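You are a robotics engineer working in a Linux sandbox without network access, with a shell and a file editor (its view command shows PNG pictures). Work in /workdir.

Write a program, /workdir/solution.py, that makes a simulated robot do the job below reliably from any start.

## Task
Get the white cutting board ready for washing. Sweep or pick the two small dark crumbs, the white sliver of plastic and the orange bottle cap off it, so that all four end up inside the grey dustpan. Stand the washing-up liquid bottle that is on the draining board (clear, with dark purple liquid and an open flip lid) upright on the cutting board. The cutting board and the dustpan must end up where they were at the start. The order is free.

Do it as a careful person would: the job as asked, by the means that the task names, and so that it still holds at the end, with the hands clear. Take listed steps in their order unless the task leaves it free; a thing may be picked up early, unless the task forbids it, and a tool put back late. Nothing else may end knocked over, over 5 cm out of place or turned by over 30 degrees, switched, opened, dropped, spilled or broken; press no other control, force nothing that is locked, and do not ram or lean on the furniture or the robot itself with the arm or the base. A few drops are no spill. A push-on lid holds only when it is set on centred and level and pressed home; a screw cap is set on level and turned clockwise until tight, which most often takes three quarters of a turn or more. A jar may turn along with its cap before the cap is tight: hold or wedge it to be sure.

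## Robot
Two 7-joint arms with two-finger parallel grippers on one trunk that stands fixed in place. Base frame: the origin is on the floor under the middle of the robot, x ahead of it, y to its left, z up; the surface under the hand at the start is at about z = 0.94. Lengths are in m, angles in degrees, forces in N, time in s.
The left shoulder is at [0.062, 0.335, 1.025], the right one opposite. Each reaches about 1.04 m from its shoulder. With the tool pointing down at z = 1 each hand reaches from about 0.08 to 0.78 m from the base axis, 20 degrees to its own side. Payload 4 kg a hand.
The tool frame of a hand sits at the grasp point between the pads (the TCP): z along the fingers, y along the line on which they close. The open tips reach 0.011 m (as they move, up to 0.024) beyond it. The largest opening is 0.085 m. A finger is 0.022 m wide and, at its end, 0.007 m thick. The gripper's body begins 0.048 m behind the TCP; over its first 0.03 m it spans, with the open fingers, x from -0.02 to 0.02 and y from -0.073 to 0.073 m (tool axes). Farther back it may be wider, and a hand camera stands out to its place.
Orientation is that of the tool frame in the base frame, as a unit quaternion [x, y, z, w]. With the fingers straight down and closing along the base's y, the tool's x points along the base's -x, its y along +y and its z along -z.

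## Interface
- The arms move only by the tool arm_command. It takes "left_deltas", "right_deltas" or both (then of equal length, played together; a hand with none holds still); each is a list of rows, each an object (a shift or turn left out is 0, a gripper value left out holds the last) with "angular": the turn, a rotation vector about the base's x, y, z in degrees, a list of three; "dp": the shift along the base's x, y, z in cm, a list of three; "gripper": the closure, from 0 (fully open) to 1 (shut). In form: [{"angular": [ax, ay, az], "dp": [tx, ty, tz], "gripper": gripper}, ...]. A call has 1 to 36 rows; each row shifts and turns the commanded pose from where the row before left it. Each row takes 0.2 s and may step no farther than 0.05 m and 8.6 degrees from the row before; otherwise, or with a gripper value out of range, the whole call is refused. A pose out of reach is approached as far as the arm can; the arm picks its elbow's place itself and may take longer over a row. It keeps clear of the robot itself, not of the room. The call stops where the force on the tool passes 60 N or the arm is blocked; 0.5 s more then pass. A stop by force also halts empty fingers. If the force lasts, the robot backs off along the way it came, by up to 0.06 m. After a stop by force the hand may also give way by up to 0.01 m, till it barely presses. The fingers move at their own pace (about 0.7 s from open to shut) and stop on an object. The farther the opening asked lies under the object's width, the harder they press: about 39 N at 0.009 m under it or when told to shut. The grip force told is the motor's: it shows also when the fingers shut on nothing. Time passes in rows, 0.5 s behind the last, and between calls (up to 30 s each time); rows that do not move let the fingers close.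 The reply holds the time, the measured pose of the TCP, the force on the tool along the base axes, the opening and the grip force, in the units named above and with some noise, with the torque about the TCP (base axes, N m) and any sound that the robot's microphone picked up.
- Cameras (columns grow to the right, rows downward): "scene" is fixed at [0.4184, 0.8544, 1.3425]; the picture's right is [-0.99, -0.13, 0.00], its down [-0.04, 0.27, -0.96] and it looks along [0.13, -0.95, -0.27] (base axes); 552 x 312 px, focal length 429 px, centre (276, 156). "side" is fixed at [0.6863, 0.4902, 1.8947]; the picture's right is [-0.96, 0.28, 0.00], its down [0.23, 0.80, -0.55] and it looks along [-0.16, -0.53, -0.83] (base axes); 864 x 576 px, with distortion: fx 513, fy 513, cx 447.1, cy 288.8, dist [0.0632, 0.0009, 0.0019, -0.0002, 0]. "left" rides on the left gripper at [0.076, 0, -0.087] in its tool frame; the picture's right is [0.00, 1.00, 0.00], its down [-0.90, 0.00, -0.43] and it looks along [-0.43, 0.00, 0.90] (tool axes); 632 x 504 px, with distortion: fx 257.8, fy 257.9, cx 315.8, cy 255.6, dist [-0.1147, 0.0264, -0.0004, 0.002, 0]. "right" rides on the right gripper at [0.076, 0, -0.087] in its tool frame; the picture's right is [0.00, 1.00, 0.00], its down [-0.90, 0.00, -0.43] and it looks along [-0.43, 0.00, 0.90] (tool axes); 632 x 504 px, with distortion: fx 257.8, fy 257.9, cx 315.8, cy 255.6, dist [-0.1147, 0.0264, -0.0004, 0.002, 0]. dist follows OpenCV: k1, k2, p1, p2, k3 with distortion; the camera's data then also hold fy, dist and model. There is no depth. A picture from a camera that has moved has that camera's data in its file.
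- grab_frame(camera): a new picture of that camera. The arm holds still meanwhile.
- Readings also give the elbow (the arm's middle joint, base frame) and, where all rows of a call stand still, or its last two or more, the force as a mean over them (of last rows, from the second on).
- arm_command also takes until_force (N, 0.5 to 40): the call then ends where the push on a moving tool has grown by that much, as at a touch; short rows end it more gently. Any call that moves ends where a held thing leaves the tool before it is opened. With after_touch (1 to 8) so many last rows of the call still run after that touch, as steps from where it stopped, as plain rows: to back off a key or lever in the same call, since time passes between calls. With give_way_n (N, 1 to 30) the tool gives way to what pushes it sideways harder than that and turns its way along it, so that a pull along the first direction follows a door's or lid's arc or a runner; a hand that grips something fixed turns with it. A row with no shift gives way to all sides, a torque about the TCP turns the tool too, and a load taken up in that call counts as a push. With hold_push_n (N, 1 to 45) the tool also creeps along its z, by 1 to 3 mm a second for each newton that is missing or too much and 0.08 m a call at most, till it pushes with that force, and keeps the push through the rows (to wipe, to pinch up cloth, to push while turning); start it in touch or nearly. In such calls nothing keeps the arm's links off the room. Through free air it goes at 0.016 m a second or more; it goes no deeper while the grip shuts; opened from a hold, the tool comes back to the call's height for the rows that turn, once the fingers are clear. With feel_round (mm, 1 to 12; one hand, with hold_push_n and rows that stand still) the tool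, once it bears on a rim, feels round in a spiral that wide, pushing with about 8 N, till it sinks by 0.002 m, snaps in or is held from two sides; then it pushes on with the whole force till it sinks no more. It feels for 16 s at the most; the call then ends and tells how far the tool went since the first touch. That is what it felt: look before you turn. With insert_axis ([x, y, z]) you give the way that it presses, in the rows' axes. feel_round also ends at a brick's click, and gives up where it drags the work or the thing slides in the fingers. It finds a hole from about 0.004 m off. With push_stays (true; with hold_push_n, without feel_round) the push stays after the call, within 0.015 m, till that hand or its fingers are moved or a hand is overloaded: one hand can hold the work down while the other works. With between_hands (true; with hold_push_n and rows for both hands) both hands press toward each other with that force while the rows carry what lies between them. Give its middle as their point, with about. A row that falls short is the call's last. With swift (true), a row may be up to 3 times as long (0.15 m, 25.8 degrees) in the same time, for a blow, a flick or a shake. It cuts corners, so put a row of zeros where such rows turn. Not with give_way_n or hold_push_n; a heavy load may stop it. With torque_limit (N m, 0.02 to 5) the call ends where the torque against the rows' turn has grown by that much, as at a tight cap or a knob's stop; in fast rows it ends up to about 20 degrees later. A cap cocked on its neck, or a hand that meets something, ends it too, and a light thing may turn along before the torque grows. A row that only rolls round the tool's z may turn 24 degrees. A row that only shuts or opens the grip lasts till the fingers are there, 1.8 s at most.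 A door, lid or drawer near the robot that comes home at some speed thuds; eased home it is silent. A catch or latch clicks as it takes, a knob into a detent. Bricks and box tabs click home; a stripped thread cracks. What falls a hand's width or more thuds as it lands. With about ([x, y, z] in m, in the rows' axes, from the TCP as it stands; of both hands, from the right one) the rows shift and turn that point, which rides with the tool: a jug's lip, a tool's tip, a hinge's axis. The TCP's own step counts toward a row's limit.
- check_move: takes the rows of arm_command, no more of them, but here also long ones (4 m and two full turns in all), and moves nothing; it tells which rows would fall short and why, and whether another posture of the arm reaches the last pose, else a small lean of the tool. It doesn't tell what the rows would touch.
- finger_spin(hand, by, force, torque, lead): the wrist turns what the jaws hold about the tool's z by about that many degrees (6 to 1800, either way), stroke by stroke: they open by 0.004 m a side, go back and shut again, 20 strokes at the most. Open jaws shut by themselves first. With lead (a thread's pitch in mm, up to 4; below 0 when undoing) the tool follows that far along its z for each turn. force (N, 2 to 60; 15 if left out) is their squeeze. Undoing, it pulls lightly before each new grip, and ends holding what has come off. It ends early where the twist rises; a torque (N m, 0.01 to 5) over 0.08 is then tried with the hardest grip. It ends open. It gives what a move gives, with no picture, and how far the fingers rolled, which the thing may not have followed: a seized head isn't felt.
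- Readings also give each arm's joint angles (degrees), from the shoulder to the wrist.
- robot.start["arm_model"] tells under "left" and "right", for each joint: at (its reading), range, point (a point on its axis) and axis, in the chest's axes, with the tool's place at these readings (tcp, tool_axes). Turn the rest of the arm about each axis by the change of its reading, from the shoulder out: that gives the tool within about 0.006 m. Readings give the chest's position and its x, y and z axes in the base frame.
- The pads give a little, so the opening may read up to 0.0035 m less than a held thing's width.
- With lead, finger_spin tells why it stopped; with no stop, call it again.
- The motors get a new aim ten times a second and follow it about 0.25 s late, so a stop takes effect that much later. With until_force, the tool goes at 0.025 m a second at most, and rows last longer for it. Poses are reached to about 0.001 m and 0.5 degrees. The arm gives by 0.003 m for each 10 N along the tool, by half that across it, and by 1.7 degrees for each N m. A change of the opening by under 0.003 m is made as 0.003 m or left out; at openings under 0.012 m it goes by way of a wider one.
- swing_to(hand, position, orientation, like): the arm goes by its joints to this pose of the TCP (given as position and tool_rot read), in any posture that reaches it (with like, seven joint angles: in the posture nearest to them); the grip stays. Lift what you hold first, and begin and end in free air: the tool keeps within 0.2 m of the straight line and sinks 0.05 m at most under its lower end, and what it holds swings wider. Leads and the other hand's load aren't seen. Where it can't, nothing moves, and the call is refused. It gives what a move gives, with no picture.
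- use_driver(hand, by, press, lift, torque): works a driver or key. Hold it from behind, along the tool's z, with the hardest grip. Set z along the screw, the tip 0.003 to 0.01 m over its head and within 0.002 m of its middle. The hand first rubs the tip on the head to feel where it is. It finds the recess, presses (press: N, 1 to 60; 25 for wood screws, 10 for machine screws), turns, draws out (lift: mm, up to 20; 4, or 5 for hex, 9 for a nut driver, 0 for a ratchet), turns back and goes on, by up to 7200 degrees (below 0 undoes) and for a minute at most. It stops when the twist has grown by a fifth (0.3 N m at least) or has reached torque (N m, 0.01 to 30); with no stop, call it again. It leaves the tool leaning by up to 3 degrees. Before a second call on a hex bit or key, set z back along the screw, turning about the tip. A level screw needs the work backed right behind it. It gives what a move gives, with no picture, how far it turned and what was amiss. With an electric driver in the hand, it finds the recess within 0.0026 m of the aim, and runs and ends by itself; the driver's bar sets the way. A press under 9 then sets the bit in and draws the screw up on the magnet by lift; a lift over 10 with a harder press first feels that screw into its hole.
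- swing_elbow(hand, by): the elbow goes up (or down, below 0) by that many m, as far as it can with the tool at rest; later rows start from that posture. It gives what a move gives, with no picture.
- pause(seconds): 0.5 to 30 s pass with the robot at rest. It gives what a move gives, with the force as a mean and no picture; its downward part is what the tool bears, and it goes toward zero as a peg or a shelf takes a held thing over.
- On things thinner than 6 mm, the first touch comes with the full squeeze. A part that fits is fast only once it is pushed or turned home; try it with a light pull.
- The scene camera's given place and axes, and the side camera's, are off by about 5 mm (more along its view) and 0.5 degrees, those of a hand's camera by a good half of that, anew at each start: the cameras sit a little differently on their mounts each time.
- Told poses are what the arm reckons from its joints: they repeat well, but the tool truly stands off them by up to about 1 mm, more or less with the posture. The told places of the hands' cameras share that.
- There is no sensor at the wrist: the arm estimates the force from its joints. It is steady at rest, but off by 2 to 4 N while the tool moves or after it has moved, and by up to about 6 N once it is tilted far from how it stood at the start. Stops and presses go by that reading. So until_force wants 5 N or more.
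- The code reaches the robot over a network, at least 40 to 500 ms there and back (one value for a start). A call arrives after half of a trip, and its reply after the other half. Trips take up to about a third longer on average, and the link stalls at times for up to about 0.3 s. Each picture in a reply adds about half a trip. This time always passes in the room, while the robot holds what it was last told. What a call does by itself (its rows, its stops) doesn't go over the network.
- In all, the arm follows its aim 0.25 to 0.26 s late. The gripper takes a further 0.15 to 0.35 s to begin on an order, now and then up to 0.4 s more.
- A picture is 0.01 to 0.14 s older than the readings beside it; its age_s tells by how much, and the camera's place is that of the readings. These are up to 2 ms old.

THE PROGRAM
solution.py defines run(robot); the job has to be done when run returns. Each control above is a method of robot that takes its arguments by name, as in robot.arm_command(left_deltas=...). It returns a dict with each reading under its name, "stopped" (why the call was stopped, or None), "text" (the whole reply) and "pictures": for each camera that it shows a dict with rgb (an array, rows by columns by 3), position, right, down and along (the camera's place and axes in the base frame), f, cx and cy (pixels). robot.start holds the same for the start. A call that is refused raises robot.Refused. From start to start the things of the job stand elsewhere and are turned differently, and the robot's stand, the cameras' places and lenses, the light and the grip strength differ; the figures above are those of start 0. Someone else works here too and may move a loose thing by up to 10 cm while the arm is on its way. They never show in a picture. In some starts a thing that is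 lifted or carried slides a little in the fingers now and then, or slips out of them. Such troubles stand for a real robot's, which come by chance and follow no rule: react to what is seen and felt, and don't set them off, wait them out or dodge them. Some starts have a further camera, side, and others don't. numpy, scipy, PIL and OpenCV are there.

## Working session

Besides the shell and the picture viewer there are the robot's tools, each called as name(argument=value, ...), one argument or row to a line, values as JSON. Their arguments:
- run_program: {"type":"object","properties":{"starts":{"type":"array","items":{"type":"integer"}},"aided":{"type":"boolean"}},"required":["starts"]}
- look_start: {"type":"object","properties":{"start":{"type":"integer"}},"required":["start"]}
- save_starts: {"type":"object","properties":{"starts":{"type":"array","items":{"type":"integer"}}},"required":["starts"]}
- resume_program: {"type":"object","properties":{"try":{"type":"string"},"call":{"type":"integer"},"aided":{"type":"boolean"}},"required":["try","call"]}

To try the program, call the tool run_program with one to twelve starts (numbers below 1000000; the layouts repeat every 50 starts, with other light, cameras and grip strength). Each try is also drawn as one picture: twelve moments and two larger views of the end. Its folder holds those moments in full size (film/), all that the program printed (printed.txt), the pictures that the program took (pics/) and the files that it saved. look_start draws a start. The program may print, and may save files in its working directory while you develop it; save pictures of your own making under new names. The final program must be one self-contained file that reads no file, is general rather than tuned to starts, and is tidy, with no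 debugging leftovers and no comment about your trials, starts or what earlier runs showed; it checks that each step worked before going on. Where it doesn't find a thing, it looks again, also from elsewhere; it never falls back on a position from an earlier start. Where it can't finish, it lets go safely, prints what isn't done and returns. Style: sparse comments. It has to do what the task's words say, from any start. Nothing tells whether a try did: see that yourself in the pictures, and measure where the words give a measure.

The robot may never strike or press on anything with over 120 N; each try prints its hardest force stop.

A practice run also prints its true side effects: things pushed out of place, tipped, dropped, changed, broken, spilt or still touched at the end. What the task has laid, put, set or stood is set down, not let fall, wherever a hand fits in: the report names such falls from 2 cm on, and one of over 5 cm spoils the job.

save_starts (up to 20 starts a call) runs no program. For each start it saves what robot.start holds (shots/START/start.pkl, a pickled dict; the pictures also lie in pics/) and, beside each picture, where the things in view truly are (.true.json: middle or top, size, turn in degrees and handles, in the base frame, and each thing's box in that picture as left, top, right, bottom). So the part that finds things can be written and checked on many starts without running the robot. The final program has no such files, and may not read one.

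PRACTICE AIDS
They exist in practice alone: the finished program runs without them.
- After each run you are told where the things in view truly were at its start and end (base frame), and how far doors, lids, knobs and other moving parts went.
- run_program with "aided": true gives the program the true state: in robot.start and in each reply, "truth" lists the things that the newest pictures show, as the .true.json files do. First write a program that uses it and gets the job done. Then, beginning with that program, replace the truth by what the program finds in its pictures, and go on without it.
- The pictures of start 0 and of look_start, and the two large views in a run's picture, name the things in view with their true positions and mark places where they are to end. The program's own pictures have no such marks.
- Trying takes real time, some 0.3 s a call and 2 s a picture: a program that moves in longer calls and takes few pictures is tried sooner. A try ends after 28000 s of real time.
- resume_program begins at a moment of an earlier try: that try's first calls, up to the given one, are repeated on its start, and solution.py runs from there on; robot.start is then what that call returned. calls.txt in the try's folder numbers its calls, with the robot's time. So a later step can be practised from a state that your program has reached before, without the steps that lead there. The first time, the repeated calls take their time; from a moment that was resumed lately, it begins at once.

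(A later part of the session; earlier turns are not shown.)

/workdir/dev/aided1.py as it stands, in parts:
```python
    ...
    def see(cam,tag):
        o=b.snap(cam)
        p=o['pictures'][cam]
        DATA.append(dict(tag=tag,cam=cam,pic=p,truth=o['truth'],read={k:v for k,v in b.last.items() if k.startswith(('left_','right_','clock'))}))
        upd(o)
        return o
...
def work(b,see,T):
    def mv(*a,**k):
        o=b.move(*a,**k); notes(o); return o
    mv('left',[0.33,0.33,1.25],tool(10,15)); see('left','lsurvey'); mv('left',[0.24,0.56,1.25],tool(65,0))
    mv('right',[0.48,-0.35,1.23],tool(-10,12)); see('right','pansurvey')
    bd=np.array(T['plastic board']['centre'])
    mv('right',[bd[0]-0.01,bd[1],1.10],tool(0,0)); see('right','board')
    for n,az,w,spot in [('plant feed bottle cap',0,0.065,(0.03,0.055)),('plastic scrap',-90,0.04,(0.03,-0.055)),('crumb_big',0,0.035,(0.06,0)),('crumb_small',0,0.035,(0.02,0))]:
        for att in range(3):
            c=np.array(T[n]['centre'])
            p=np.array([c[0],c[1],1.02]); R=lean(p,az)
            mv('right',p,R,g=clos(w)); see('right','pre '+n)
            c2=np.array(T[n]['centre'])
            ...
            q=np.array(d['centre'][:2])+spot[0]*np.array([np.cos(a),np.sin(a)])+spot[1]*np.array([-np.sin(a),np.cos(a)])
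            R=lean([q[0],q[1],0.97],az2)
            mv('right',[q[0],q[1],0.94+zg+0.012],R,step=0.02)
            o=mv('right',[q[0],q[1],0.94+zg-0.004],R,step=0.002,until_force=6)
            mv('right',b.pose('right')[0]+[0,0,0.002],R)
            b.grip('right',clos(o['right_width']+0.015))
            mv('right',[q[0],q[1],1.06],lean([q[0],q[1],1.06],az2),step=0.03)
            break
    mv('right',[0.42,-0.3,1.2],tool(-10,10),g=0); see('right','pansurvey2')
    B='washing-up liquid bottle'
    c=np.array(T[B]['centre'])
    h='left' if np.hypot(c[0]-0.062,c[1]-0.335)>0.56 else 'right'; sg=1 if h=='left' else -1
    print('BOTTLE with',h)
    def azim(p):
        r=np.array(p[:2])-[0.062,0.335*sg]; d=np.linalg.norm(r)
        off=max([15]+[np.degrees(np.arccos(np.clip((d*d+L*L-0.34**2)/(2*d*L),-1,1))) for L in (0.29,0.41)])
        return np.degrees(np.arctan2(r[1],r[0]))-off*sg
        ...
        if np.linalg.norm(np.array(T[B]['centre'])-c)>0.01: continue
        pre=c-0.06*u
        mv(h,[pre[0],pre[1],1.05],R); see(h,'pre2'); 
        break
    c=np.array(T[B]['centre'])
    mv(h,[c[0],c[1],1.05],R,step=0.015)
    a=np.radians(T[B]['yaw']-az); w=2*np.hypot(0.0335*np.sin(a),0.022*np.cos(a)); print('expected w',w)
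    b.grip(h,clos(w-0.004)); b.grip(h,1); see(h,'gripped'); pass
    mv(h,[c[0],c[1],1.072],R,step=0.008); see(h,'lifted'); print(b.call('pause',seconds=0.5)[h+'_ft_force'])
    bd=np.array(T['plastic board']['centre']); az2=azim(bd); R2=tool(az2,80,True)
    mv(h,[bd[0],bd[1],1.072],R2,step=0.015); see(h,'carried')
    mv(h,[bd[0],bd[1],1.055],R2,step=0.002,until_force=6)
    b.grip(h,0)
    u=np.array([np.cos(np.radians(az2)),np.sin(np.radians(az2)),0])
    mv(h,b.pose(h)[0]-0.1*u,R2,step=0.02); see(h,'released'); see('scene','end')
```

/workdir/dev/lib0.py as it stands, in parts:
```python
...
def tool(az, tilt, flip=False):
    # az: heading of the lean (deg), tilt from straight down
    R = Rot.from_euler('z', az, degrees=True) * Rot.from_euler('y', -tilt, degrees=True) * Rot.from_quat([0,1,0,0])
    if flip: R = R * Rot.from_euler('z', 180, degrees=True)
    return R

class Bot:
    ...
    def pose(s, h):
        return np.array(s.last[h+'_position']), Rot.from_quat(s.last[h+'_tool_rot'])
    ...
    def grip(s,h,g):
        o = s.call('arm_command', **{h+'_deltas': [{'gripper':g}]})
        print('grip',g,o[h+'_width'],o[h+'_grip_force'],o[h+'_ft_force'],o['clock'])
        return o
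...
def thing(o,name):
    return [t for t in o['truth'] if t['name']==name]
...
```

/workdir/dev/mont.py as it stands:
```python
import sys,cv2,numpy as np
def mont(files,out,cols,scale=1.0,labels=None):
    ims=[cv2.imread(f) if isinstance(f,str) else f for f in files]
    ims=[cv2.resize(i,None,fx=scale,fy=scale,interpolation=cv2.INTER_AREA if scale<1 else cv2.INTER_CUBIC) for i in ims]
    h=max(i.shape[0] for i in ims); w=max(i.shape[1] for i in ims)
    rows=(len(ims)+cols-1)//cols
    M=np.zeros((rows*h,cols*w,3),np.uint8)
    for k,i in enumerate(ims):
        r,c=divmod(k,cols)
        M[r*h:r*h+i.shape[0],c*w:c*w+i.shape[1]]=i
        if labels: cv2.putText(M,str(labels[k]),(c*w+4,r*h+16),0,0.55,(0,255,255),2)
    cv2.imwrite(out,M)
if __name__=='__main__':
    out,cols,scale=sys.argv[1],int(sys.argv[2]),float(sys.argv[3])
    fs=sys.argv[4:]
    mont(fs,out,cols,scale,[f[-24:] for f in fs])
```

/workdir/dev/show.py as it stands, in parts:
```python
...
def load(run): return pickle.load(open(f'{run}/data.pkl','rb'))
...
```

run_program(
  starts=[2,7,11,13,17,19,22,26],
  aided=true,
)

```text
start 2: the program ran to its end; ended at 133 s after 92 calls; force stops 0; side effects: none; picture: runs/008_start2/film.png
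truly, at the start (base frame, m): crumb middle [0.482, 0.09, 0.954], turned -90.0 degrees; dustpan middle [0.643, -0.394, 0.972], turned 22.0 degrees; crumb middle [0.461, 0.03, 0.954], turned -90.0 degrees; plastic scrap middle [0.469, -0.05, 0.955], turned -90.0 degrees; plant feed bottle cap middle [0.56, 0.06, 0.963], turned -90.0 degrees; washing-up liquid bottle middle [0.688, 0.196, 1.041], turned 5.0 degrees; plastic board middle [0.5, 0.03, 0.945], turned -90.0 degrees; washing-up liquid bottle flip lid middle [0.691, 0.167, 1.146], turned to 176.0 degrees (shut 0.0, open 185.0); washing-up liquid bottle cap middle [0.688, 0.196, 1.143], turned 5.0 degrees; sponge middle [0.71, 0.03, 0.956]
truly, at the end (base frame, m): crumb middle [0.698, -0.371, 0.947], turned -104.0 degrees; dustpan middle [0.643, -0.394, 0.972], turned 22.0 degrees; plastic scrap middle [0.691, -0.434, 0.948], turned -92.0 degrees; plant feed bottle cap middle [0.65, -0.332, 0.956], turned -105.0 degrees; washing-up liquid bottle middle [0.5, 0.029, 1.052], turned -29.0 degrees; plastic board middle [0.5, 0.03, 0.945], turned -90.0 degrees; washing-up liquid bottle cap middle [0.5, 0.029, 1.154], turned -29.0 degrees; washing-up liquid bottle flip lid middle [0.486, 0.004, 1.157], turned to 176.1 degrees (shut 0.0, open 185.0); sponge middle [0.71, 0.03, 0.956]
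truly, parts that move: washing-up liquid bottle flip lid turns from 0 (shut) to 185 (open) degrees: 176 at the start, 176 to 176.1 on the way, 176.1 at the end; kitchen light switch turns from -5 (shut) to 5 (open) degrees: 5 at the start, 5 to 5 on the way, 5 at the end; tap lever turns from 0 (shut) to 26 (open) degrees: -0 at the start, -0 to -0 on the way, -0 at the end; tap temperature swivel turns from -45 (shut) to 45 (open) degrees: 0 at the start, 0 to 0 on the way, 0 at the end; tap spout turns from -75 (shut) to 75 (open) degrees: -27.8 at the start, -27.8 to -27.8 on the way, -27.8 at the end

start 7: the program ran to its end; ended at 135 s after 103 calls; force stops 0; side effects: none; picture: runs/008_start7/film.png
truly, at the start (base frame, m): crumb middle [0.532, 0.14, 0.954], turned -90.0 degrees; dustpan middle [0.591, -0.297, 0.972], turned 104.0 degrees; crumb middle [0.511, 0.08, 0.954], turned -90.0 degrees; plastic scrap middle [0.519, 0.0, 0.955], turned -90.0 degrees; plant feed bottle cap middle [0.61, 0.11, 0.963], turned -90.0 degrees; washing-up liquid bottle middle [0.815, 0.275, 1.041], turned -10.0 degrees; plastic board middle [0.55, 0.08, 0.945], turned -90.0 degrees
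truly, at the end (base frame, m): crumb middle [0.574, -0.238, 0.947], turned -104.0 degrees; dustpan middle [0.591, -0.297, 0.972], turned 104.0 degrees; crumb middle [0.583, -0.275, 0.946], turned 114.0 degrees; plastic scrap middle [0.637, -0.256, 0.948], turned -91.0 degrees; plant feed bottle cap middle [0.531, -0.283, 0.956], turned -118.0 degrees; washing-up liquid bottle middle [0.551, 0.078, 1.052], turned -56.0 degrees; plastic board middle [0.55, 0.08, 0.945], turned -90.0 degrees; washing-up liquid bottle cap middle [0.551, 0.078, 1.154], turned -56.0 degrees; washing-up liquid bottle flip lid middle [0.527, 0.063, 1.157], turned to 176.1 degrees (shut 0.0, open 185.0); sponge middle [0.76, 0.08, 0.956]
truly, parts that move: washing-up liquid bottle flip lid turns from 0 (shut) to 185 (open) degrees: 176 at the start, 176 to 176.1 on the way, 176.1 at the end; kitchen light switch turns from -5 (shut) to 5 (open) degrees: 5 at the start, 5 to 5 on the way, 5 at the end; tap lever turns from 0 (shut) to 26 (open) degrees: -0 at the start, -0 to -0 on the way, -0 at the end; tap temperature swivel turns from -45 (shut) to 45 (open) degrees: 0 at the start, 0 to 0 on the way, 0 at the end; tap spout turns from -75 (shut) to 75 (open) degrees: -27.8 at the start, -27.8 to -27.8 on the way, -27.8 at the end

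start 11: the program ran to its end; ended at 134 s after 92 calls; force stops 0; side effects: none; picture: runs/008_start11/film.png
truly, at the start (base frame, m): crumb middle [0.532, 0.04, 0.954], turned -90.0 degrees; dustpan middle [0.716, -0.371, 0.972], turned 165.0 degrees; crumb middle [0.511, -0.02, 0.954], turned -90.0 degrees; plastic scrap middle [0.519, -0.1, 0.955], turned -90.0 degrees; plant feed bottle cap middle [0.61, 0.01, 0.963], turned -90.0 degrees; washing-up liquid bottle middle [0.802, 0.171, 1.041], turned -92.0 degrees; plastic board middle [0.55, -0.02, 0.945], turned -90.0 degrees; washing-up liquid bottle flip lid middle [0.773, 0.172, 1.146], turned to 176.0 degrees (shut 0.0, open 185.0)
truly, at the end (base frame, m): crumb middle [0.658, -0.355, 0.947], turned -106.0 degrees; dustpan middle [0.716, -0.371, 0.972], turned 165.0 degrees; crumb middle [0.699, -0.365, 0.946], turned -106.0 degrees; plastic scrap middle [0.701, -0.31, 0.948], turned -91.0 degrees; plant feed bottle cap middle [0.673, -0.416, 0.956], turned -96.0 degrees; washing-up liquid bottle middle [0.551, -0.021, 1.052], turned -133.0 degrees; plastic board middle [0.55, -0.02, 0.945], turned -90.0 degrees; washing-up liquid bottle flip lid middle [0.529, -0.002, 1.157], turned to 176.1 degrees (shut 0.0, open 185.0); washing-up liquid bottle cap middle [0.551, -0.021, 1.154], turned -133.0 degrees; sponge middle [0.76, -0.02, 0.956]
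truly, parts that move: washing-up liquid bottle flip lid turns from 0 (shut) to 185 (open) degrees: 176 at the start, 176 to 176.1 on the way, 176.1 at the end; kitchen light switch turns from -5 (shut) to 5 (open) degrees: 5 at the start, 5 to 5 on the way, 5 at the end; tap spout turns from -75 (shut) to 75 (open) degrees: -27.8 at the start, -27.8 to -27.8 on the way, -27.8 at the end

start 13: the program ran to its end; ended at 145 s after 92 calls; force stops 0; side effects: none; picture: runs/008_start13/film.png
truly, at the start (base frame, m): crumb middle [0.483, 0.14, 0.954], turned -90.0 degrees; dustpan middle [0.668, -0.313, 0.972], turned -155.0 degrees; crumb middle [0.461, 0.08, 0.954], turned -90.0 degrees; plastic scrap middle [0.47, 0.0, 0.955], turned -90.0 degrees; plant feed bottle cap middle [0.56, 0.11, 0.963], turned -90.0 degrees; washing-up liquid bottle middle [0.732, 0.317, 1.041], turned 151.0 degrees; plastic board middle [0.5, 0.08, 0.945], turned -90.0 degrees; washing-up liquid bottle cap middle [0.732, 0.317, 1.143], turned 151.0 degrees
truly, at the end (base frame, m): crumb middle [0.614, -0.339, 0.947], turned -105.0 degrees; dustpan middle [0.668, -0.313, 0.972], turned -155.0 degrees; plastic scrap middle [0.618, -0.277, 0.948], turned -89.0 degrees; plant feed bottle cap middle [0.662, -0.375, 0.956], turned -106.0 degrees; washing-up liquid bottle middle [0.5, 0.08, 1.052], turned 106.0 degrees; plastic board middle [0.5, 0.08, 0.945], turned -90.0 degrees; washing-up liquid bottle cap middle [0.5, 0.08, 1.154], turned 106.0 degrees; washing-up liquid bottle flip lid middle [0.528, 0.088, 1.157], turned to 176.1 degrees (shut 0.0, open 185.0); sponge middle [0.71, 0.08, 0.956]
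truly, parts that move: washing-up liquid bottle flip lid turns from 0 (shut) to 185 (open) degrees: 176 at the start, 176 to 176.1 on the way, 176.1 at the end; kitchen light switch turns from -5 (shut) to 5 (open) degrees: 5 at the start, 5 to 5 on the way, 5 at the end; tap lever turns from 0 (shut) to 26 (open) degrees: -0 at the start, -0 to -0 on the way, -0 at the end; tap temperature swivel turns from -45 (shut) to 45 (open) degrees: 0 at the start, 0 to 0 on the way, 0 at the end; tap spout turns from -75 (shut) to 75 (open) degrees: -27.8 at the start, -27.8 to -27.8 on the way, -27.8 at the end

start 17: the program ran to its end; ended at 148 s after 92 calls; force stops 0; side effects: none; picture: runs/008_start17/film.png
truly, at the start (base frame, m): crumb middle [0.532, 0.04, 0.954], turned -90.0 degrees; dustpan middle [0.544, -0.466, 0.972], turned 2.0 degrees; crumb middle [0.511, -0.02, 0.954], turned -90.0 degrees; plastic scrap middle [0.519, -0.1, 0.955], turned -90.0 degrees; plant feed bottle cap middle [0.61, 0.01, 0.963], turned -90.0 degrees; washing-up liquid bottle middle [0.765, 0.237, 1.041], turned 43.0 degrees; plastic board middle [0.55, -0.02, 0.945], turned -90.0 degrees; washing-up liquid bottle cap middle [0.765, 0.237, 1.143], turned 43.0 degrees; washing-up liquid bottle flip lid middle [0.784, 0.216, 1.146], turned to 176.0 degrees (shut 0.0, open 185.0)
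truly, at the end (base frame, m): crumb middle [0.605, -0.462, 0.947], turned -99.0 degrees; dustpan middle [0.544, -0.466, 0.972], turned 2.0 degrees; crumb middle [0.563, -0.465, 0.946], turned -106.0 degrees; plastic scrap middle [0.576, -0.523, 0.948], turned -88.0 degrees; plant feed bottle cap middle [0.573, -0.41, 0.956], turned -80.0 degrees; washing-up liquid bottle middle [0.549, -0.021, 1.052], turned -1.0 degrees; plastic board middle [0.55, -0.02, 0.945], turned -90.0 degrees; washing-up liquid bottle cap middle [0.549, -0.021, 1.154], turned -1.0 degrees; washing-up liquid bottle flip lid middle [0.548, -0.05, 1.157], turned to 176.1 degrees (shut 0.0, open 185.0); sponge middle [0.76, -0.02, 0.956]
truly, parts that move: washing-up liquid bottle flip lid turns from 0 (shut) to 185 (open) degrees: 176 at the start, 176 to 176.1 on the way, 176.1 at the end; kitchen light switch turns from -5 (shut) to 5 (open) degrees: 5 at the start, 5 to 5 on the way, 5 at the end; tap spout turns from -75 (shut) to 75 (open) degrees: -27.8 at the start, -27.8 to -27.8 on the way, -27.8 at the end; tap lever turns from 0 (shut) to 26 (open) degrees: -0 at the start, -0 to -0 on the way, -0 at the end; tap temperature swivel turns from -45 (shut) to 45 (open) degrees: 0 at the start, 0 to 0 on the way, 0 at the end

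start 19: the program ran to its end; ended at 155 s after 91 calls; force stops 0; side effects: none; picture: runs/008_start19/film.png
truly, at the start (base frame, m): crumb middle [0.482, 0.09, 0.954], turned -90.0 degrees; dustpan middle [0.682, -0.369, 0.972], turned 154.0 degrees; crumb middle [0.461, 0.03, 0.954], turned -90.0 degrees; plastic scrap middle [0.469, -0.05, 0.955], turned -90.0 degrees; plant feed bottle cap middle [0.56, 0.06, 0.963], turned -90.0 degrees; washing-up liquid bottle middle [0.457, 0.253, 1.041], turned -48.0 degrees; plastic board middle [0.5, 0.03, 0.945], turned -90.0 degrees; washing-up liquid bottle flip lid middle [0.436, 0.234, 1.146], turned to 176.0 degrees (shut 0.0, open 185.0); washing-up liquid bottle cap middle [0.457, 0.253, 1.143], turned -48.0 degrees
truly, at the end (base frame, m): crumb middle [0.629, -0.34, 0.947], turned -97.0 degrees; dustpan middle [0.682, -0.369, 0.972], turned 154.0 degrees; crumb middle [0.663, -0.359, 0.946], turned -107.0 degrees; plastic scrap middle [0.679, -0.306, 0.948], turned -88.0 degrees; plant feed bottle cap middle [0.631, -0.405, 0.956], turned -105.0 degrees; washing-up liquid bottle middle [0.501, 0.031, 1.052], turned -47.0 degrees; plastic board middle [0.5, 0.03, 0.945], turned -90.0 degrees; washing-up liquid bottle flip lid middle [0.481, 0.012, 1.157], turned to 176.1 degrees (shut 0.0, open 185.0); washing-up liquid bottle cap middle [0.501, 0.031, 1.154], turned -47.0 degrees; sponge middle [0.71, 0.03, 0.956]
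truly, parts that move: washing-up liquid bottle flip lid turns from 0 (shut) to 185 (open) degrees: 176 at the start, 176 to 176.1 on the way, 176.1 at the end; kitchen light switch turns from -5 (shut) to 5 (open) degrees: 5 at the start, 5 to 5 on the way, 5 at the end; tap spout turns from -75 (shut) to 75 (open) degrees: -27.8 at the start, -27.8 to -27.8 on the way, -27.8 at the end; tap lever turns from 0 (shut) to 26 (open) degrees: -0 at the start, -0 to -0 on the way, -0 at the end; tap temperature swivel turns from -45 (shut) to 45 (open) degrees: 0 at the start, 0 to 0 on the way, 0 at the end

start 22: the program ran to its end; ended at 127 s after 92 calls; force stops 0; side effects: none; picture: runs/008_start22/film.png
truly, at the start (base frame, m): crumb middle [0.432, 0.09, 0.954], turned -90.0 degrees; dustpan middle [0.501, -0.319, 0.972], turned 93.0 degrees; crumb middle [0.411, 0.03, 0.954], turned -90.0 degrees; plastic scrap middle [0.419, -0.05, 0.955], turned -90.0 degrees; plant feed bottle cap middle [0.51, 0.06, 0.963], turned -90.0 degrees; washing-up liquid bottle middle [0.618, 0.153, 1.041], turned -165.0 degrees; plastic board middle [0.45, 0.03, 0.945], turned -90.0 degrees; washing-up liquid bottle flip lid middle [0.611, 0.181, 1.146], turned to 176.0 degrees (shut 0.0, open 185.0); washing-up liquid bottle cap middle [0.618, 0.153, 1.143], turned -165.0 degrees; sponge middle [0.66, 0.03, 0.956]
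truly, at the end (base frame, m): crumb middle [0.497, -0.259, 0.947], turned -104.0 degrees; dustpan middle [0.501, -0.319, 0.972], turned 93.0 degrees; crumb middle [0.501, -0.299, 0.946], turned -106.0 degrees; plastic scrap middle [0.555, -0.288, 0.948], turned -89.0 degrees; plant feed bottle cap middle [0.444, -0.292, 0.956], turned -105.0 degrees; washing-up liquid bottle middle [0.451, 0.029, 1.052], turned 167.0 degrees; plastic board middle [0.45, 0.03, 0.945], turned -90.0 degrees; washing-up liquid bottle flip lid middle [0.458, 0.057, 1.157], turned to 176.1 degrees (shut 0.0, open 185.0); washing-up liquid bottle cap middle [0.451, 0.029, 1.154], turned 167.0 degrees; sponge middle [0.66, 0.03, 0.956]
truly, parts that move: washing-up liquid bottle flip lid turns from 0 (shut) to 185 (open) degrees: 176 at the start, 176 to 176.1 on the way, 176.1 at the end; tap spout turns from -75 (shut) to 75 (open) degrees: -27.8 at the start, -27.8 to -27.8 on the way, -27.8 at the end; tap lever turns from 0 (shut) to 26 (open) degrees: -0 at the start, -0 to -0 on the way, -0 at the end; kitchen light switch turns from -5 (shut) to 5 (open) degrees: 5 at the start, 5 to 5 on the way, 5 at the end

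start 26: the program ran to its end; ended at 135 s after 92 calls; force stops 0; side effects: none; picture: runs/008_start26/film.png
truly, at the start (base frame, m): crumb middle [0.482, 0.09, 0.954], turned -90.0 degrees; dustpan middle [0.66, -0.353, 0.972], turned 29.0 degrees; crumb middle [0.461, 0.03, 0.954], turned -90.0 degrees; plastic scrap middle [0.469, -0.05, 0.955], turned -90.0 degrees; plant feed bottle cap middle [0.56, 0.06, 0.963], turned -90.0 degrees; washing-up liquid bottle middle [0.771, 0.34, 1.041], turned -157.0 degrees; plastic board middle [0.5, 0.03, 0.945], turned -90.0 degrees
truly, at the end (base frame, m): crumb middle [0.712, -0.325, 0.947], turned -107.0 degrees; dustpan middle [0.66, -0.353, 0.972], turned 29.0 degrees; plastic scrap middle [0.713, -0.387, 0.948], turned -90.0 degrees; plant feed bottle cap middle [0.659, -0.291, 0.956], turned -105.0 degrees; washing-up liquid bottle middle [0.5, 0.03, 1.052], turned 129.0 degrees; plastic board middle [0.5, 0.03, 0.945], turned -90.0 degrees; washing-up liquid bottle flip lid middle [0.523, 0.048, 1.157], turned to 176.1 degrees (shut 0.0, open 185.0); washing-up liquid bottle cap middle [0.5, 0.03, 1.154], turned 129.0 degrees; sponge middle [0.71, 0.03, 0.956]
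truly, parts that move: washing-up liquid bottle flip lid turns from 0 (shut) to 185 (open) degrees: 176 at the start, 176 to 176.1 on the way, 176.1 at the end; kitchen light switch turns from -5 (shut) to 5 (open) degrees: 5 at the start, 5 to 5 on the way, 5 at the end; tap lever turns from 0 (shut) to 26 (open) degrees: -0 at the start, -0 to -0 on the way, -0 at the end; tap temperature swivel turns from -45 (shut) to 45 (open) degrees: 0 at the start, 0 to 0 on the way, 0 at the end; tap spout turns from -75 (shut) to 75 (open) degrees: -27.8 at the start, -27.8 to -27.8 on the way, -27.8 at the end
```

```bash
cd /workdir; grep -n 'moved dustpan\|moved plastic board\|moved sponge\|NOTE\|MISS\|LOST\|left the tool' runs/008*/log.txt | cut -c1-220; python3 - <<'E'
import pickle,glob,numpy as np
for r in sorted(glob.glob('runs/00[78]*')):
    D=pickle.load(open(r+'/data.pkl','rb'))
    s=r[-8:]+': '
    for d in D:
        if d['tag'].startswith(('lift','overpan','carried','gripped')) and d['cam']!='scene':
            h=d['cam']; s+=f"{d['tag'][:2]}{d['read'][h+'_width']*1e3:.1f}/{d['read'][h+'_grip_force']:.0f}"
            n=d['tag'].split(' ',1)[-1]
            if n in('lifted','carried','gripped'): n='washing-up liquid bottle'
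            for t in d['truth']:
                m=t['name']
                if m=='crumb': m='crumb_big' if t['size'][0]>0.0145 else 'crumb_small'
                if m==n: s+=f"/{(t['centre'][2]-d['read'][h+'_position'][2])*1e3:.0f}"
            s+=' '
    print(s)
E
sed -n 1,200p runs/008_start7/log.txt | grep -n -B3 -A12 'MISS\|LOST' | cut -c1-160 | head -40
```

```text
runs/008_start17/log.txt:13:STOP arm_command stopped in row 4 (right hand): the held thing left the tool; the commanded pose is now the measured one
runs/008_start2/log.txt:64:STOP arm_command stopped in row 4 (right hand): the held thing left the tool; the commanded pose is now the measured one
runs/008_start7/log.txt:5:  NOTE right hand out of reach, approached as far as the arm can row 12 (row 12: joint 6 at its end (1 is at the shoulder); short by 0.007 m and 0.0 degrees)
runs/008_start7/log.txt:12:STOP arm_command stopped in row 14 (right hand): the held thing left the tool; the commanded pose is now the measured one
runs/008_start7/log.txt:15:LOST
7_start1: li43.2/32/-15 ov43.2/32/-16 li20.0/32/-19 ov20.0/32/-20 li15.9/15/-21 ov15.9/15/-21 li10.8/21/-22 ov10.8/22/-21 gr64.0/24/-9 li64.0/23/-10 ca64.0/23/-9 
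_start14: li42.2/0/-15 li42.2/39/-14 ov42.2/40/-15 li19.7/41/-20 ov19.7/40/-19 li15.6/19/-21 ov15.6/19/-21 li10.9/23/-22 ov10.9/23/-22 gr48.3/0/-9 li48.3/0/-32 ca53.0/31/-33 
_start29: li42.3/21/-15 ov42.3/21/-15 li20.0/27/-19 ov20.0/27/-20 li15.9/13/-21 ov15.9/13/-21 li11.2/12/-21 ov11.2/12/-22 gr59.6/26/-8 li59.6/26/-8 ca59.6/26/-9 
7_start5: li42.1/21/-14 ov42.1/21/-14 li19.5/22/-20 ov19.5/22/-19 li16.1/13/-21 ov16.1/13/-22 li11.2/13/-21 ov11.2/13/-22 gr47.6/10/-8 li47.6/10/-9 ca47.6/10/-9 
_start11: li42.0/23/-13 ov41.7/22/-13 li19.6/31/-20 ov19.6/30/-20 li16.0/14/-22 ov16.0/15/-20 li10.9/20/-23 ov10.4/19/-22 gr59.1/38/-9 li59.1/37/-9 ca59.1/37/-9 
_start13: li42.3/19/-14 ov42.3/20/-15 li20.1/20/-20 ov20.1/20/-20 li15.9/11/-21 ov15.9/11/-21 li11.1/11/-22 ov11.1/11/-22 gr42.0/18/-8 li42.0/19/-9 ca42.0/19/-8 
_start17: li41.9/27/-15 ov41.9/26/-14 li19.8/34/-20 ov18.9/21/-19 li16.0/13/-20 ov15.4/11/-19 li11.2/18/-21 ov11.2/18/-21 gr60.2/33/-9 li60.2/33/-9 ca60.2/33/-9 
_start19: li41.9/24/-15 ov41.9/24/-14 li19.8/25/-20 ov19.8/24/-20 li15.4/11/-19 ov15.4/8/-19 li10.2/21/-22 ov10.2/21/-22 gr58.9/33/-9 li58.9/33/-9 ca58.9/33/-10 
8_start2: li42.0/18/-14 ov42.0/18/-14 li19.6/24/-21 ov19.6/24/-20 li16.0/12/-21 ov16.0/12/-22 li11.2/18/-22 ov11.2/17/-22 gr56.3/27/-8 li56.3/27/-8 ca56.3/27/-8 
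_start22: li42.1/23/-15 ov42.1/23/-16 li19.1/24/-20 ov19.1/24/-20 li16.1/11/-21 ov16.1/11/-21 li11.3/13/-22 ov11.3/13/-22 gr60.0/23/-8 li60.0/24/-8 ca60.0/23/-8 
_start26: li42.0/28/-15 ov42.0/29/-15 li19.9/30/-20 ov19.9/30/-20 li16.1/14/-20 ov16.1/14/-21 li11.2/15/-22 ov11.2/15/-22 gr45.1/29/-9 li45.1/30/-9 ca45.1/29/-10 
8_start7: li43.2/29/-14 ov32.4/0/-84 li40.9/18/-14 ov40.9/18/-15 li19.3/24/-21 ov19.3/23/-20 li16.0/12/-21 ov16.0/12/-22 li10.8/18/-22 ov5.6/6/-14 gr43.2/26/-9 li43.2/26/-9 ca43.2/27/-9 
12-STOP arm_command stopped in row 14 (right hand): the held thing left the tool; the commanded pose is now the measured one
13-right to [ 0.5304 -0.2812  1.04  ] at [0.533, -0.2672, 1.0402] err 0.9 [9.7, 23.0, 3.9, 78.4, -1.9, 77.9, 159.7] w 0.0324 F [0.1, 0.8, 0.6] t 19.3
14-  moved plant feed bottle cap [0.61, 0.112, 0.998] -> [0.542, -0.209, 0.956] -102.0 0 t 19.3
15:LOST
16-right to [ 0.542 -0.209  1.02 ] at [0.542, -0.2091, 1.0197] err 0.3 [13.6, 26.9, -0.7, 76.1, 0.5, 76.9, 165.6] w 0.0652 F [-1.3, 0.3, 0.4] t 20.6
17-right to [ 0.542 -0.209  0.971] at [0.5418, -0.2089, 0.9713] err 0.2 [13.2, 28.9, -1.3, 82.0, 0.8, 69.1, 165.2] w 0.0652 F [-0.1, -0.7, 0.2] t 21.6
18-grip 0.588235294117647 0.0409 17.2 [0.3, -0.7, -0.1] 23.5
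19-right to [ 0.5415 -0.2096  1.0062] at [0.5422, -0.2096, 1.0065] err 0.3 [12.6, 27.5, -1.9, 77.7, 0.7, 74.9, 165.5] w 0.0409 F [0.2, 0.7, -1.3] t 24.7
20-  moved plant feed bottle cap [0.542, -0.209, 0.956] -> [0.543, -0.21, 0.992] -102.0 0 t 24.7
21-right to [ 0.5415 -0.2096  1.04  ] at [0.5411, -0.2094, 1.04] err 0.5 [14.0, 26.2, -0.2, 73.4, 0.4, 80.3, 166.2] w 0.0409 F [-0.8, -0.3, -0.7] t 25.8
22-right to [ 0.5304 -0.2812  1.04  ] at [0.5303, -0.2805, 1.0404] err 0.2 [7.9, 23.0, 3.3, 78.4, -1.5, 78.6, 160.5] w 0.0409 F [-0.4, 1.2, 0.6] t 26.9
23-  moved plant feed bottle cap [0.543, -0.21, 0.992] -> [0.531, -0.281, 1.025] -117.0 0 t 26.9
24-right to [ 0.5304 -0.2812  0.9792] at [0.5307, -0.2812, 0.9783] err 0.1 [7.3, 25.5, 2.4, 86.3, -1.2, 68.2, 160.4] w 0.0409 F [-1.0, -0.1, -0.2] t 28.4
25-STOP arm_command stopped in row 8 (right hand): the force on the tool changed by as much as was asked; the commanded pose now lies on the row's line, as far 
26-right to [ 0.5304 -0.2812  0.9632] at [0.5304, -0.2814, 0.9705] err 0.2 [7.2, 25.9, 2.2, 87.2, -1.1, 67.0, 160.3] w 0.0409 F [-0.8, -0.6, -0.1] t 30.5
27-right to [ 0.5304 -0.2814  0.9725] at [0.5305, -0.2808, 0.9727] err 0.5 [7.6, 25.7, 2.3, 87.1, -0.6, 67.2, 159.8] w 0.0409 F [-1.1, -0.3, -1.5] t 31.3
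```

```bash
cd /workdir; sed -n 11,19p runs/008_start17/log.txt | cut -c1-170; echo;  sed -n 62,69p runs/008_start2/log.txt | cut -c1-170; echo; grep -n 'moved crumb_small' runs/008_start7/log.txt; python3 - <<'E'
import pickle,glob,numpy as np,sys
sys.path.insert(0,'dev')
from mont import mont
ims=[];lab=[]
for r in sorted(glob.glob('runs/00[78]*')):
    D=pickle.load(open(r+'/data.pkl','rb'))
    for d in D:
        if d['tag']=='pansurvey': ims.append(np.ascontiguousarray(d['pic']['rgb'][:420,:,::-1])); lab.append(r[-7:])
mont(ims,'dev/m1.png',4,0.7,lab)
E
```

```text
right to [ 0.5721 -0.41    1.04  ] at [0.5724, -0.4098, 1.0403] err 0.3 [-6.9, 29.2, 3.9, 68.5, -2.1, 82.1, 175.6] w 0.0419 F [0.8, -0.8, 1.3] t 23.1
  moved plant feed bottle cap [0.61, 0.01, 0.997] -> [0.573, -0.41, 1.026] -105.0 0 t 23.1
STOP arm_command stopped in row 4 (right hand): the held thing left the tool; the commanded pose is now the measured one
right to [ 0.5721 -0.41    0.9788] at [0.5722, -0.4096, 0.9929] err 0.1 [-10.5, 30.9, -2.6, 74.6, 1.4, 74.6, 172.9] w 0.0349 F [0.7, 0.0, -0.7] t 24.6
STOP arm_command stopped in row 4 (right hand): the force on the tool changed by as much as was asked; the commanded pose now lies on the row's line, as far along as the 
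right to [ 0.5721 -0.41    0.9628] at [0.5719, -0.4094, 0.9904] err 0.1 [-10.6, 30.9, -2.7, 75.0, 1.4, 74.0, 172.8] w 0.0349 F [0.4, -0.7, 1.6] t 26.2
right to [ 0.5719 -0.4094  0.9924] at [0.5722, -0.4095, 0.9925] err 0.1 [-10.6, 30.8, -2.7, 74.8, 1.4, 74.4, 172.8] w 0.0349 F [-0.2, -1.4, 0.4] t 27.1
grip 0.41294117647058826 0.0496 0.0 [-0.2, -1.4, 0.4] 28.2
right to [ 0.5721 -0.41    1.06  ] at [0.5724, -0.4102, 1.0595] err 0.3 [-10.7, 29.5, -3.2, 64.7, 1.8, 86.1, 172.7] w 0.0496 F [-0.7, -1.8, 1.7] t 29.5

right to [ 0.6615 -0.3865  1.04  ] at [0.6619, -0.3861, 1.039] err 0.5 [-6.8, 43.6, -3.7, 43.2, 2.3, 93.0, 169.7] w 0.0112 F [0.7, 0.0, 0.1] t 84.1
  moved crumb_small [0.46, 0.03, 0.988] -> [0.662, -0.386, 1.017] -107.0 3 t 84.1
STOP arm_command stopped in row 4 (right hand): the held thing left the tool; the commanded pose is now the measured one
right to [ 0.6615 -0.3865  0.9762] at [0.6618, -0.3863, 0.9801] err 0.4 [-6.9, 44.4, -3.9, 52.3, 3.2, 83.6, 168.6] w 0.0067 F [1.0, 0.1, 0.4] t 85.5
STOP arm_command stopped in row 9 (right hand): the force on the tool changed by as much as was asked; the commanded pose now lies on the row's line, as far along as the 
right to [ 0.6615 -0.3865  0.9602] at [0.6623, -0.3855, 0.9691] err 0.4 [-6.9, 44.8, -4.1, 53.7, 3.3, 82.0, 168.3] w 0.0067 F [1.0, 0.4, 1.3] t 87.9
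right to [ 0.6623 -0.3855  0.9711] at [0.6618, -0.3864, 0.9704] err 0.4 [-7.4, 44.2, -4.4, 54.6, 3.1, 81.0, 168.6] w 0.0067 F [0.4, -0.5, 0.3] t 88.7
grip 0.7447058823529411 0.0221 0.1 [0.5, -0.5, 0.8] 89.8

71:  moved crumb_small [0.511, 0.081, 0.954] -> [0.511, 0.081, 0.988] -89.0 3 t 84.0
74:  moved crumb_small [0.511, 0.081, 0.988] -> [0.584, -0.279, 1.026] 63.0 114 t 88.2
82:  moved crumb_small [0.584, -0.279, 1.026] -> [0.583, -0.275, 0.946] 114.0 173 t 97.5
```

View /workdir/dev/m1.png

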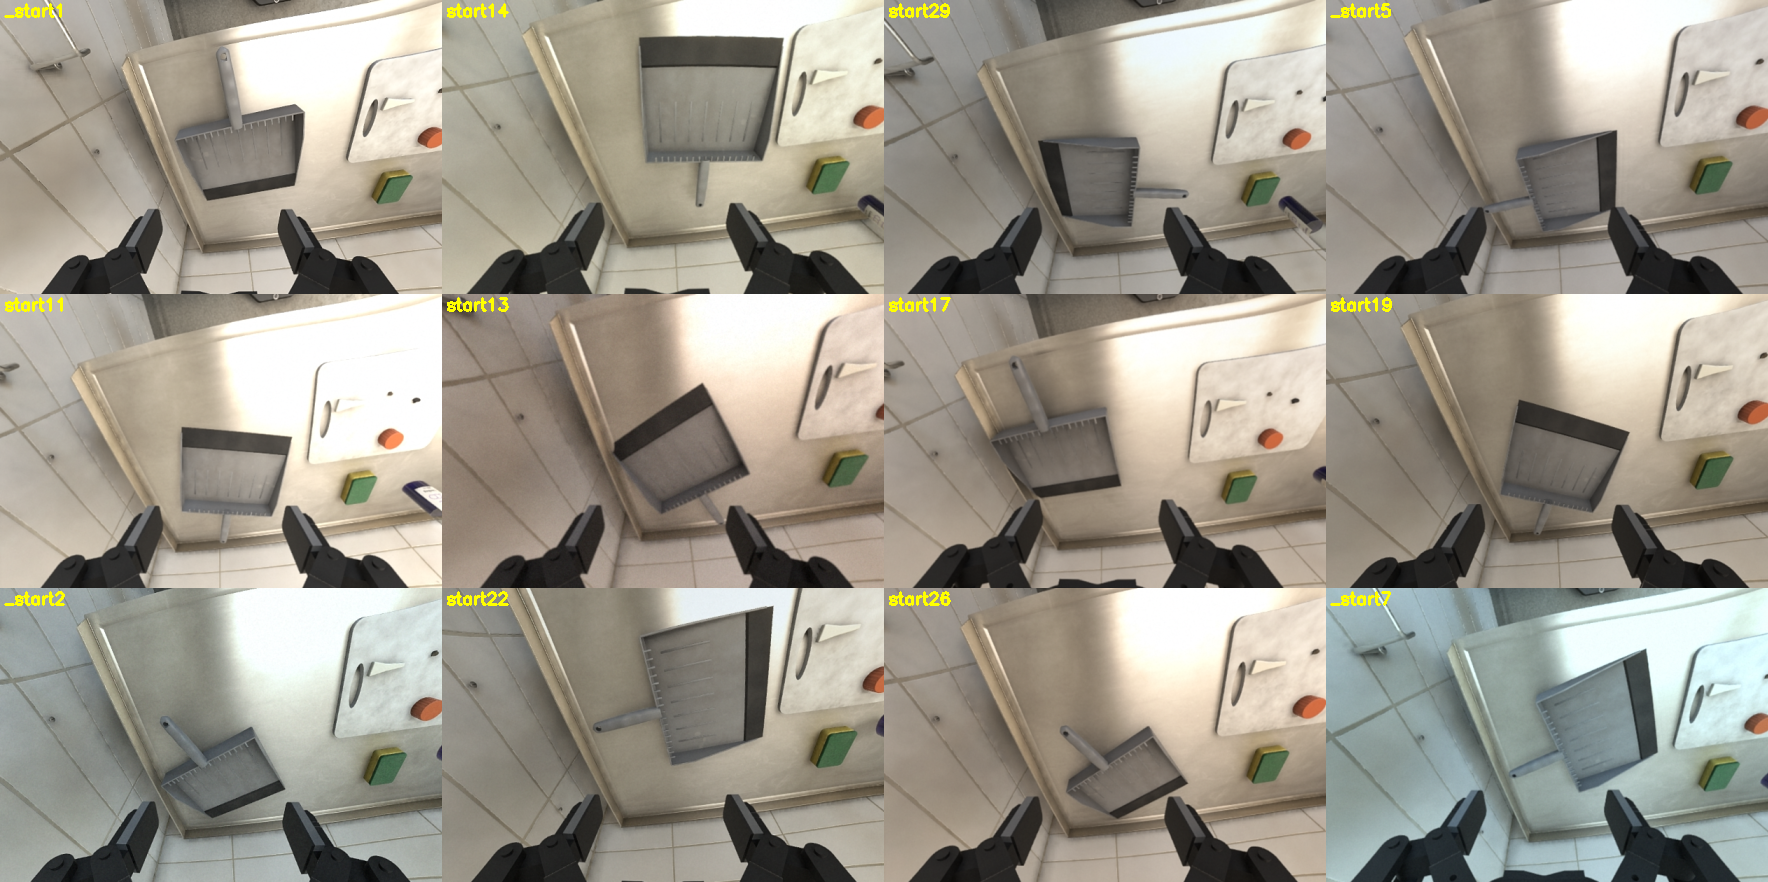

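```bash
cd /workdir; python3 - <<'E'
s=open('/workdir/dev/aided1.py').read()
i=s.index("    mv('right',[0.48,-0.35,1.23]"); j=s.index("    mv('right',[0.42,-0.3,1.2]")
s=s[:i]+s[j:]
i=s.index("    mv(h,[c[0],c[1],1.072]")
s=s[:i]+'''    bd=np.array(T['plastic board']['centre']); 
    home=c.copy()
    def state(o,tag):
        t=thing(o,B)[0]; p=np.array(o[h+'_position'])
        print('ST',tag,o['clock'],((np.array(t['centre'])-p)*1e3).round(),'tilt',t['tilt'],'foot',t['foot_top_z'][0],o[h+'_width'],o[h+'_grip_force'],o[h+'_ft_force'],o['stopped'])
        return t['centre'][2]-p[2]
    for cyc in range(6):
        goal=bd if cyc%2==0 else home; zs=0.951 if cyc%2==0 else 0.94
        p=b.pose(h)[0]; z=1.085
        d0=state(b.last,'grip')
        o=mv(h,[p[0],p[1],z],None,step=0.008); d=state(o,'lift')
        for k in range(1,7):
            q=p+(goal-p)*k/6; R2=tool(azim(q),80,True)
            o=mv(h,[q[0],q[1],z-(d-d0)],R2,step=0.012); d1=state(o,f'c{k}')
            if abs(d1-d)>0.003: see(h,'slid')
            d=d1
        o=mv(h,[goal[0],goal[1],1.045],R2,step=0.003,until_force=6); state(o,'down')
        b.grip(h,0); c=np.array(thing(b.last,B)[0]['centre'])
        mv(h,[c[0],c[1],zs+0.11],R2); b.grip(h,1)
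    b.grip(h,0)
'''
open('/workdir/dev/t4.py','w').write(s)
E
cat dev/lib0.py dev/t4.py > solution.py; for r in runs/00[78]*; do awk '/^grip/{exit} /moved/{print FILENAME, $0}' $r/log.txt; done
```

```text
(no output)
```

run_program(
  starts=[2,7,17],
  aided=true,
)

```text
start 2: the program ran to its end; ended at 142 s after 91 calls; force stops 0; side effects: none; picture: runs/009_start2/film.png
truly, at the start (base frame, m): crumb middle [0.482, 0.09, 0.954], turned -90.0 degrees; dustpan middle [0.643, -0.394, 0.972], turned 22.0 degrees; crumb middle [0.461, 0.03, 0.954], turned -90.0 degrees; plastic scrap middle [0.469, -0.05, 0.955], turned -90.0 degrees; plant feed bottle cap middle [0.56, 0.06, 0.963], turned -90.0 degrees; washing-up liquid bottle middle [0.688, 0.196, 1.041], turned 5.0 degrees; plastic board middle [0.5, 0.03, 0.945], turned -90.0 degrees; washing-up liquid bottle flip lid middle [0.691, 0.167, 1.146], turned to 176.0 degrees (shut 0.0, open 185.0); washing-up liquid bottle cap middle [0.688, 0.196, 1.143], turned 5.0 degrees; sponge middle [0.71, 0.03, 0.956]
truly, at the end (base frame, m): crumb middle [0.482, 0.09, 0.954], turned -90.0 degrees; dustpan middle [0.643, -0.394, 0.972], turned 22.0 degrees; crumb middle [0.461, 0.03, 0.954], turned -90.0 degrees; plastic scrap middle [0.469, -0.05, 0.955], turned -90.0 degrees; plant feed bottle cap middle [0.631, 0.076, 0.957], turned -89.0 degrees; washing-up liquid bottle middle [0.688, 0.195, 1.041], turned -41.0 degrees; plastic board middle [0.5, 0.03, 0.945], turned -90.0 degrees; washing-up liquid bottle cap middle [0.688, 0.195, 1.143], turned -41.0 degrees; washing-up liquid bottle flip lid middle [0.669, 0.173, 1.145], turned to 177.7 degrees (shut 0.0, open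 185.0); sponge middle [0.71, 0.03, 0.956]; kitchen light switch middle [0.885, 0.041, 1.281], turned to 5.0 degrees (shut -5.0, open 5.0); tap lever middle [0.749, 0.514, 1.25], turned to -0.0 degrees (shut 0.0, open 26.0); tap temperature swivel middle [0.777, 0.514, 1.245], turned to 0.0 degrees (shut -45.0, open 45.0); tap spout middle [0.719, 0.571, 1.138], turned to -27.8 degrees (shut -75.0, open 75.0)
truly, parts that move: washing-up liquid bottle flip lid turns from 0 (shut) to 185 (open) degrees: 176 at the start, 176 to 177.7 on the way, 177.7 at the end; tap lever turns from 0 (shut) to 26 (open) degrees: -0 at the start, -0 to -0 on the way, -0 at the end; tap temperature swivel turns from -45 (shut) to 45 (open) degrees: 0 at the start, 0 to 0 on the way, 0 at the end; kitchen light switch turns from -5 (shut) to 5 (open) degrees: 5 at the start, 5 to 5 on the way, 5 at the end; tap spout turns from -75 (shut) to 75 (open) degrees: -27.8 at the start, -27.8 to -27.8 on the way, -27.8 at the end

start 7: the program ran to its end; ended at 144 s after 86 calls; force stops 0; side effects: none; picture: runs/009_start7/film.png
truly, at the start (base frame, m): crumb middle [0.532, 0.14, 0.954], turned -90.0 degrees; dustpan middle [0.591, -0.297, 0.972], turned 104.0 degrees; crumb middle [0.511, 0.08, 0.954], turned -90.0 degrees; plastic scrap middle [0.519, 0.0, 0.955], turned -90.0 degrees; plant feed bottle cap middle [0.61, 0.11, 0.963], turned -90.0 degrees; washing-up liquid bottle middle [0.815, 0.275, 1.041], turned -10.0 degrees; plastic board middle [0.55, 0.08, 0.945], turned -90.0 degrees
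truly, at the end (base frame, m): crumb middle [0.532, 0.14, 0.954], turned -90.0 degrees; dustpan middle [0.591, -0.297, 0.972], turned 104.0 degrees; crumb middle [0.511, 0.08, 0.954], turned -90.0 degrees; plastic scrap middle [0.519, 0.0, 0.955], turned -90.0 degrees; plant feed bottle cap middle [0.646, 0.124, 0.963], turned -95.0 degrees; washing-up liquid bottle middle [0.821, 0.27, 1.041], turned -19.0 degrees; plastic board middle [0.55, 0.08, 0.945], turned -90.0 degrees; washing-up liquid bottle cap middle [0.821, 0.27, 1.143], turned -19.0 degrees; washing-up liquid bottle flip lid middle [0.811, 0.243, 1.146], turned to 176.7 degrees (shut 0.0, open 185.0); sponge middle [0.76, 0.08, 0.956]; kitchen light switch middle [0.935, 0.091, 1.281], turned to 5.0 degrees (shut -5.0, open 5.0)
truly, parts that move: washing-up liquid bottle flip lid turns from 0 (shut) to 185 (open) degrees: 176 at the start, 176 to 176.7 on the way, 176.7 at the end; kitchen light switch turns from -5 (shut) to 5 (open) degrees: 5 at the start, 5 to 5 on the way, 5 at the end; tap lever turns from 0 (shut) to 26 (open) degrees: -0 at the start, -0 to -0 on the way, -0 at the end; tap temperature swivel turns from -45 (shut) to 45 (open) degrees: 0 at the start, 0 to 0 on the way, 0 at the end; tap spout turns from -75 (shut) to 75 (open) degrees: -27.8 at the start, -27.8 to -27.8 on the way, -27.8 at the end

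start 17: the program ran to its end; ended at 159 s after 86 calls; force stops 0; side effects: none; picture: runs/009_start17/film.png
truly, at the start (base frame, m): crumb middle [0.532, 0.04, 0.954], turned -90.0 degrees; dustpan middle [0.544, -0.466, 0.972], turned 2.0 degrees; crumb middle [0.511, -0.02, 0.954], turned -90.0 degrees; plastic scrap middle [0.519, -0.1, 0.955], turned -90.0 degrees; plant feed bottle cap middle [0.61, 0.01, 0.963], turned -90.0 degrees; washing-up liquid bottle middle [0.765, 0.237, 1.041], turned 43.0 degrees; plastic board middle [0.55, -0.02, 0.945], turned -90.0 degrees; washing-up liquid bottle cap middle [0.765, 0.237, 1.143], turned 43.0 degrees; washing-up liquid bottle flip lid middle [0.784, 0.216, 1.146], turned to 176.0 degrees (shut 0.0, open 185.0)
truly, at the end (base frame, m): crumb middle [0.532, 0.04, 0.954], turned -90.0 degrees; dustpan middle [0.544, -0.466, 0.972], turned 2.0 degrees; crumb middle [0.511, -0.02, 0.954], turned -90.0 degrees; plastic scrap middle [0.519, -0.1, 0.955], turned -90.0 degrees; plant feed bottle cap middle [0.621, -0.029, 0.963], turned -165.0 degrees; washing-up liquid bottle middle [0.766, 0.236, 1.041], turned 43.0 degrees; plastic board middle [0.55, -0.02, 0.945], turned -90.0 degrees; washing-up liquid bottle cap middle [0.766, 0.236, 1.143], turned 43.0 degrees; washing-up liquid bottle flip lid middle [0.785, 0.215, 1.146], turned to 176.7 degrees (shut 0.0, open 185.0); sponge middle [0.76, -0.02, 0.956]; kitchen light switch middle [0.935, -0.009, 1.281], turned to 5.0 degrees (shut -5.0, open 5.0)
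truly, parts that move: washing-up liquid bottle flip lid turns from 0 (shut) to 185 (open) degrees: 176 at the start, 176 to 176.7 on the way, 176.7 at the end; tap spout turns from -75 (shut) to 75 (open) degrees: -27.8 at the start, -27.8 to -27.8 on the way, -27.8 at the end; kitchen light switch turns from -5 (shut) to 5 (open) degrees: 5 at the start, 5 to 5 on the way, 5 at the end; tap lever turns from 0 (shut) to 26 (open) degrees: -0 at the start, -0 to -0 on the way, -0 at the end; tap temperature swivel turns from -45 (shut) to 45 (open) degrees: 0 at the start, 0 to 0 on the way, 0 at the end
```

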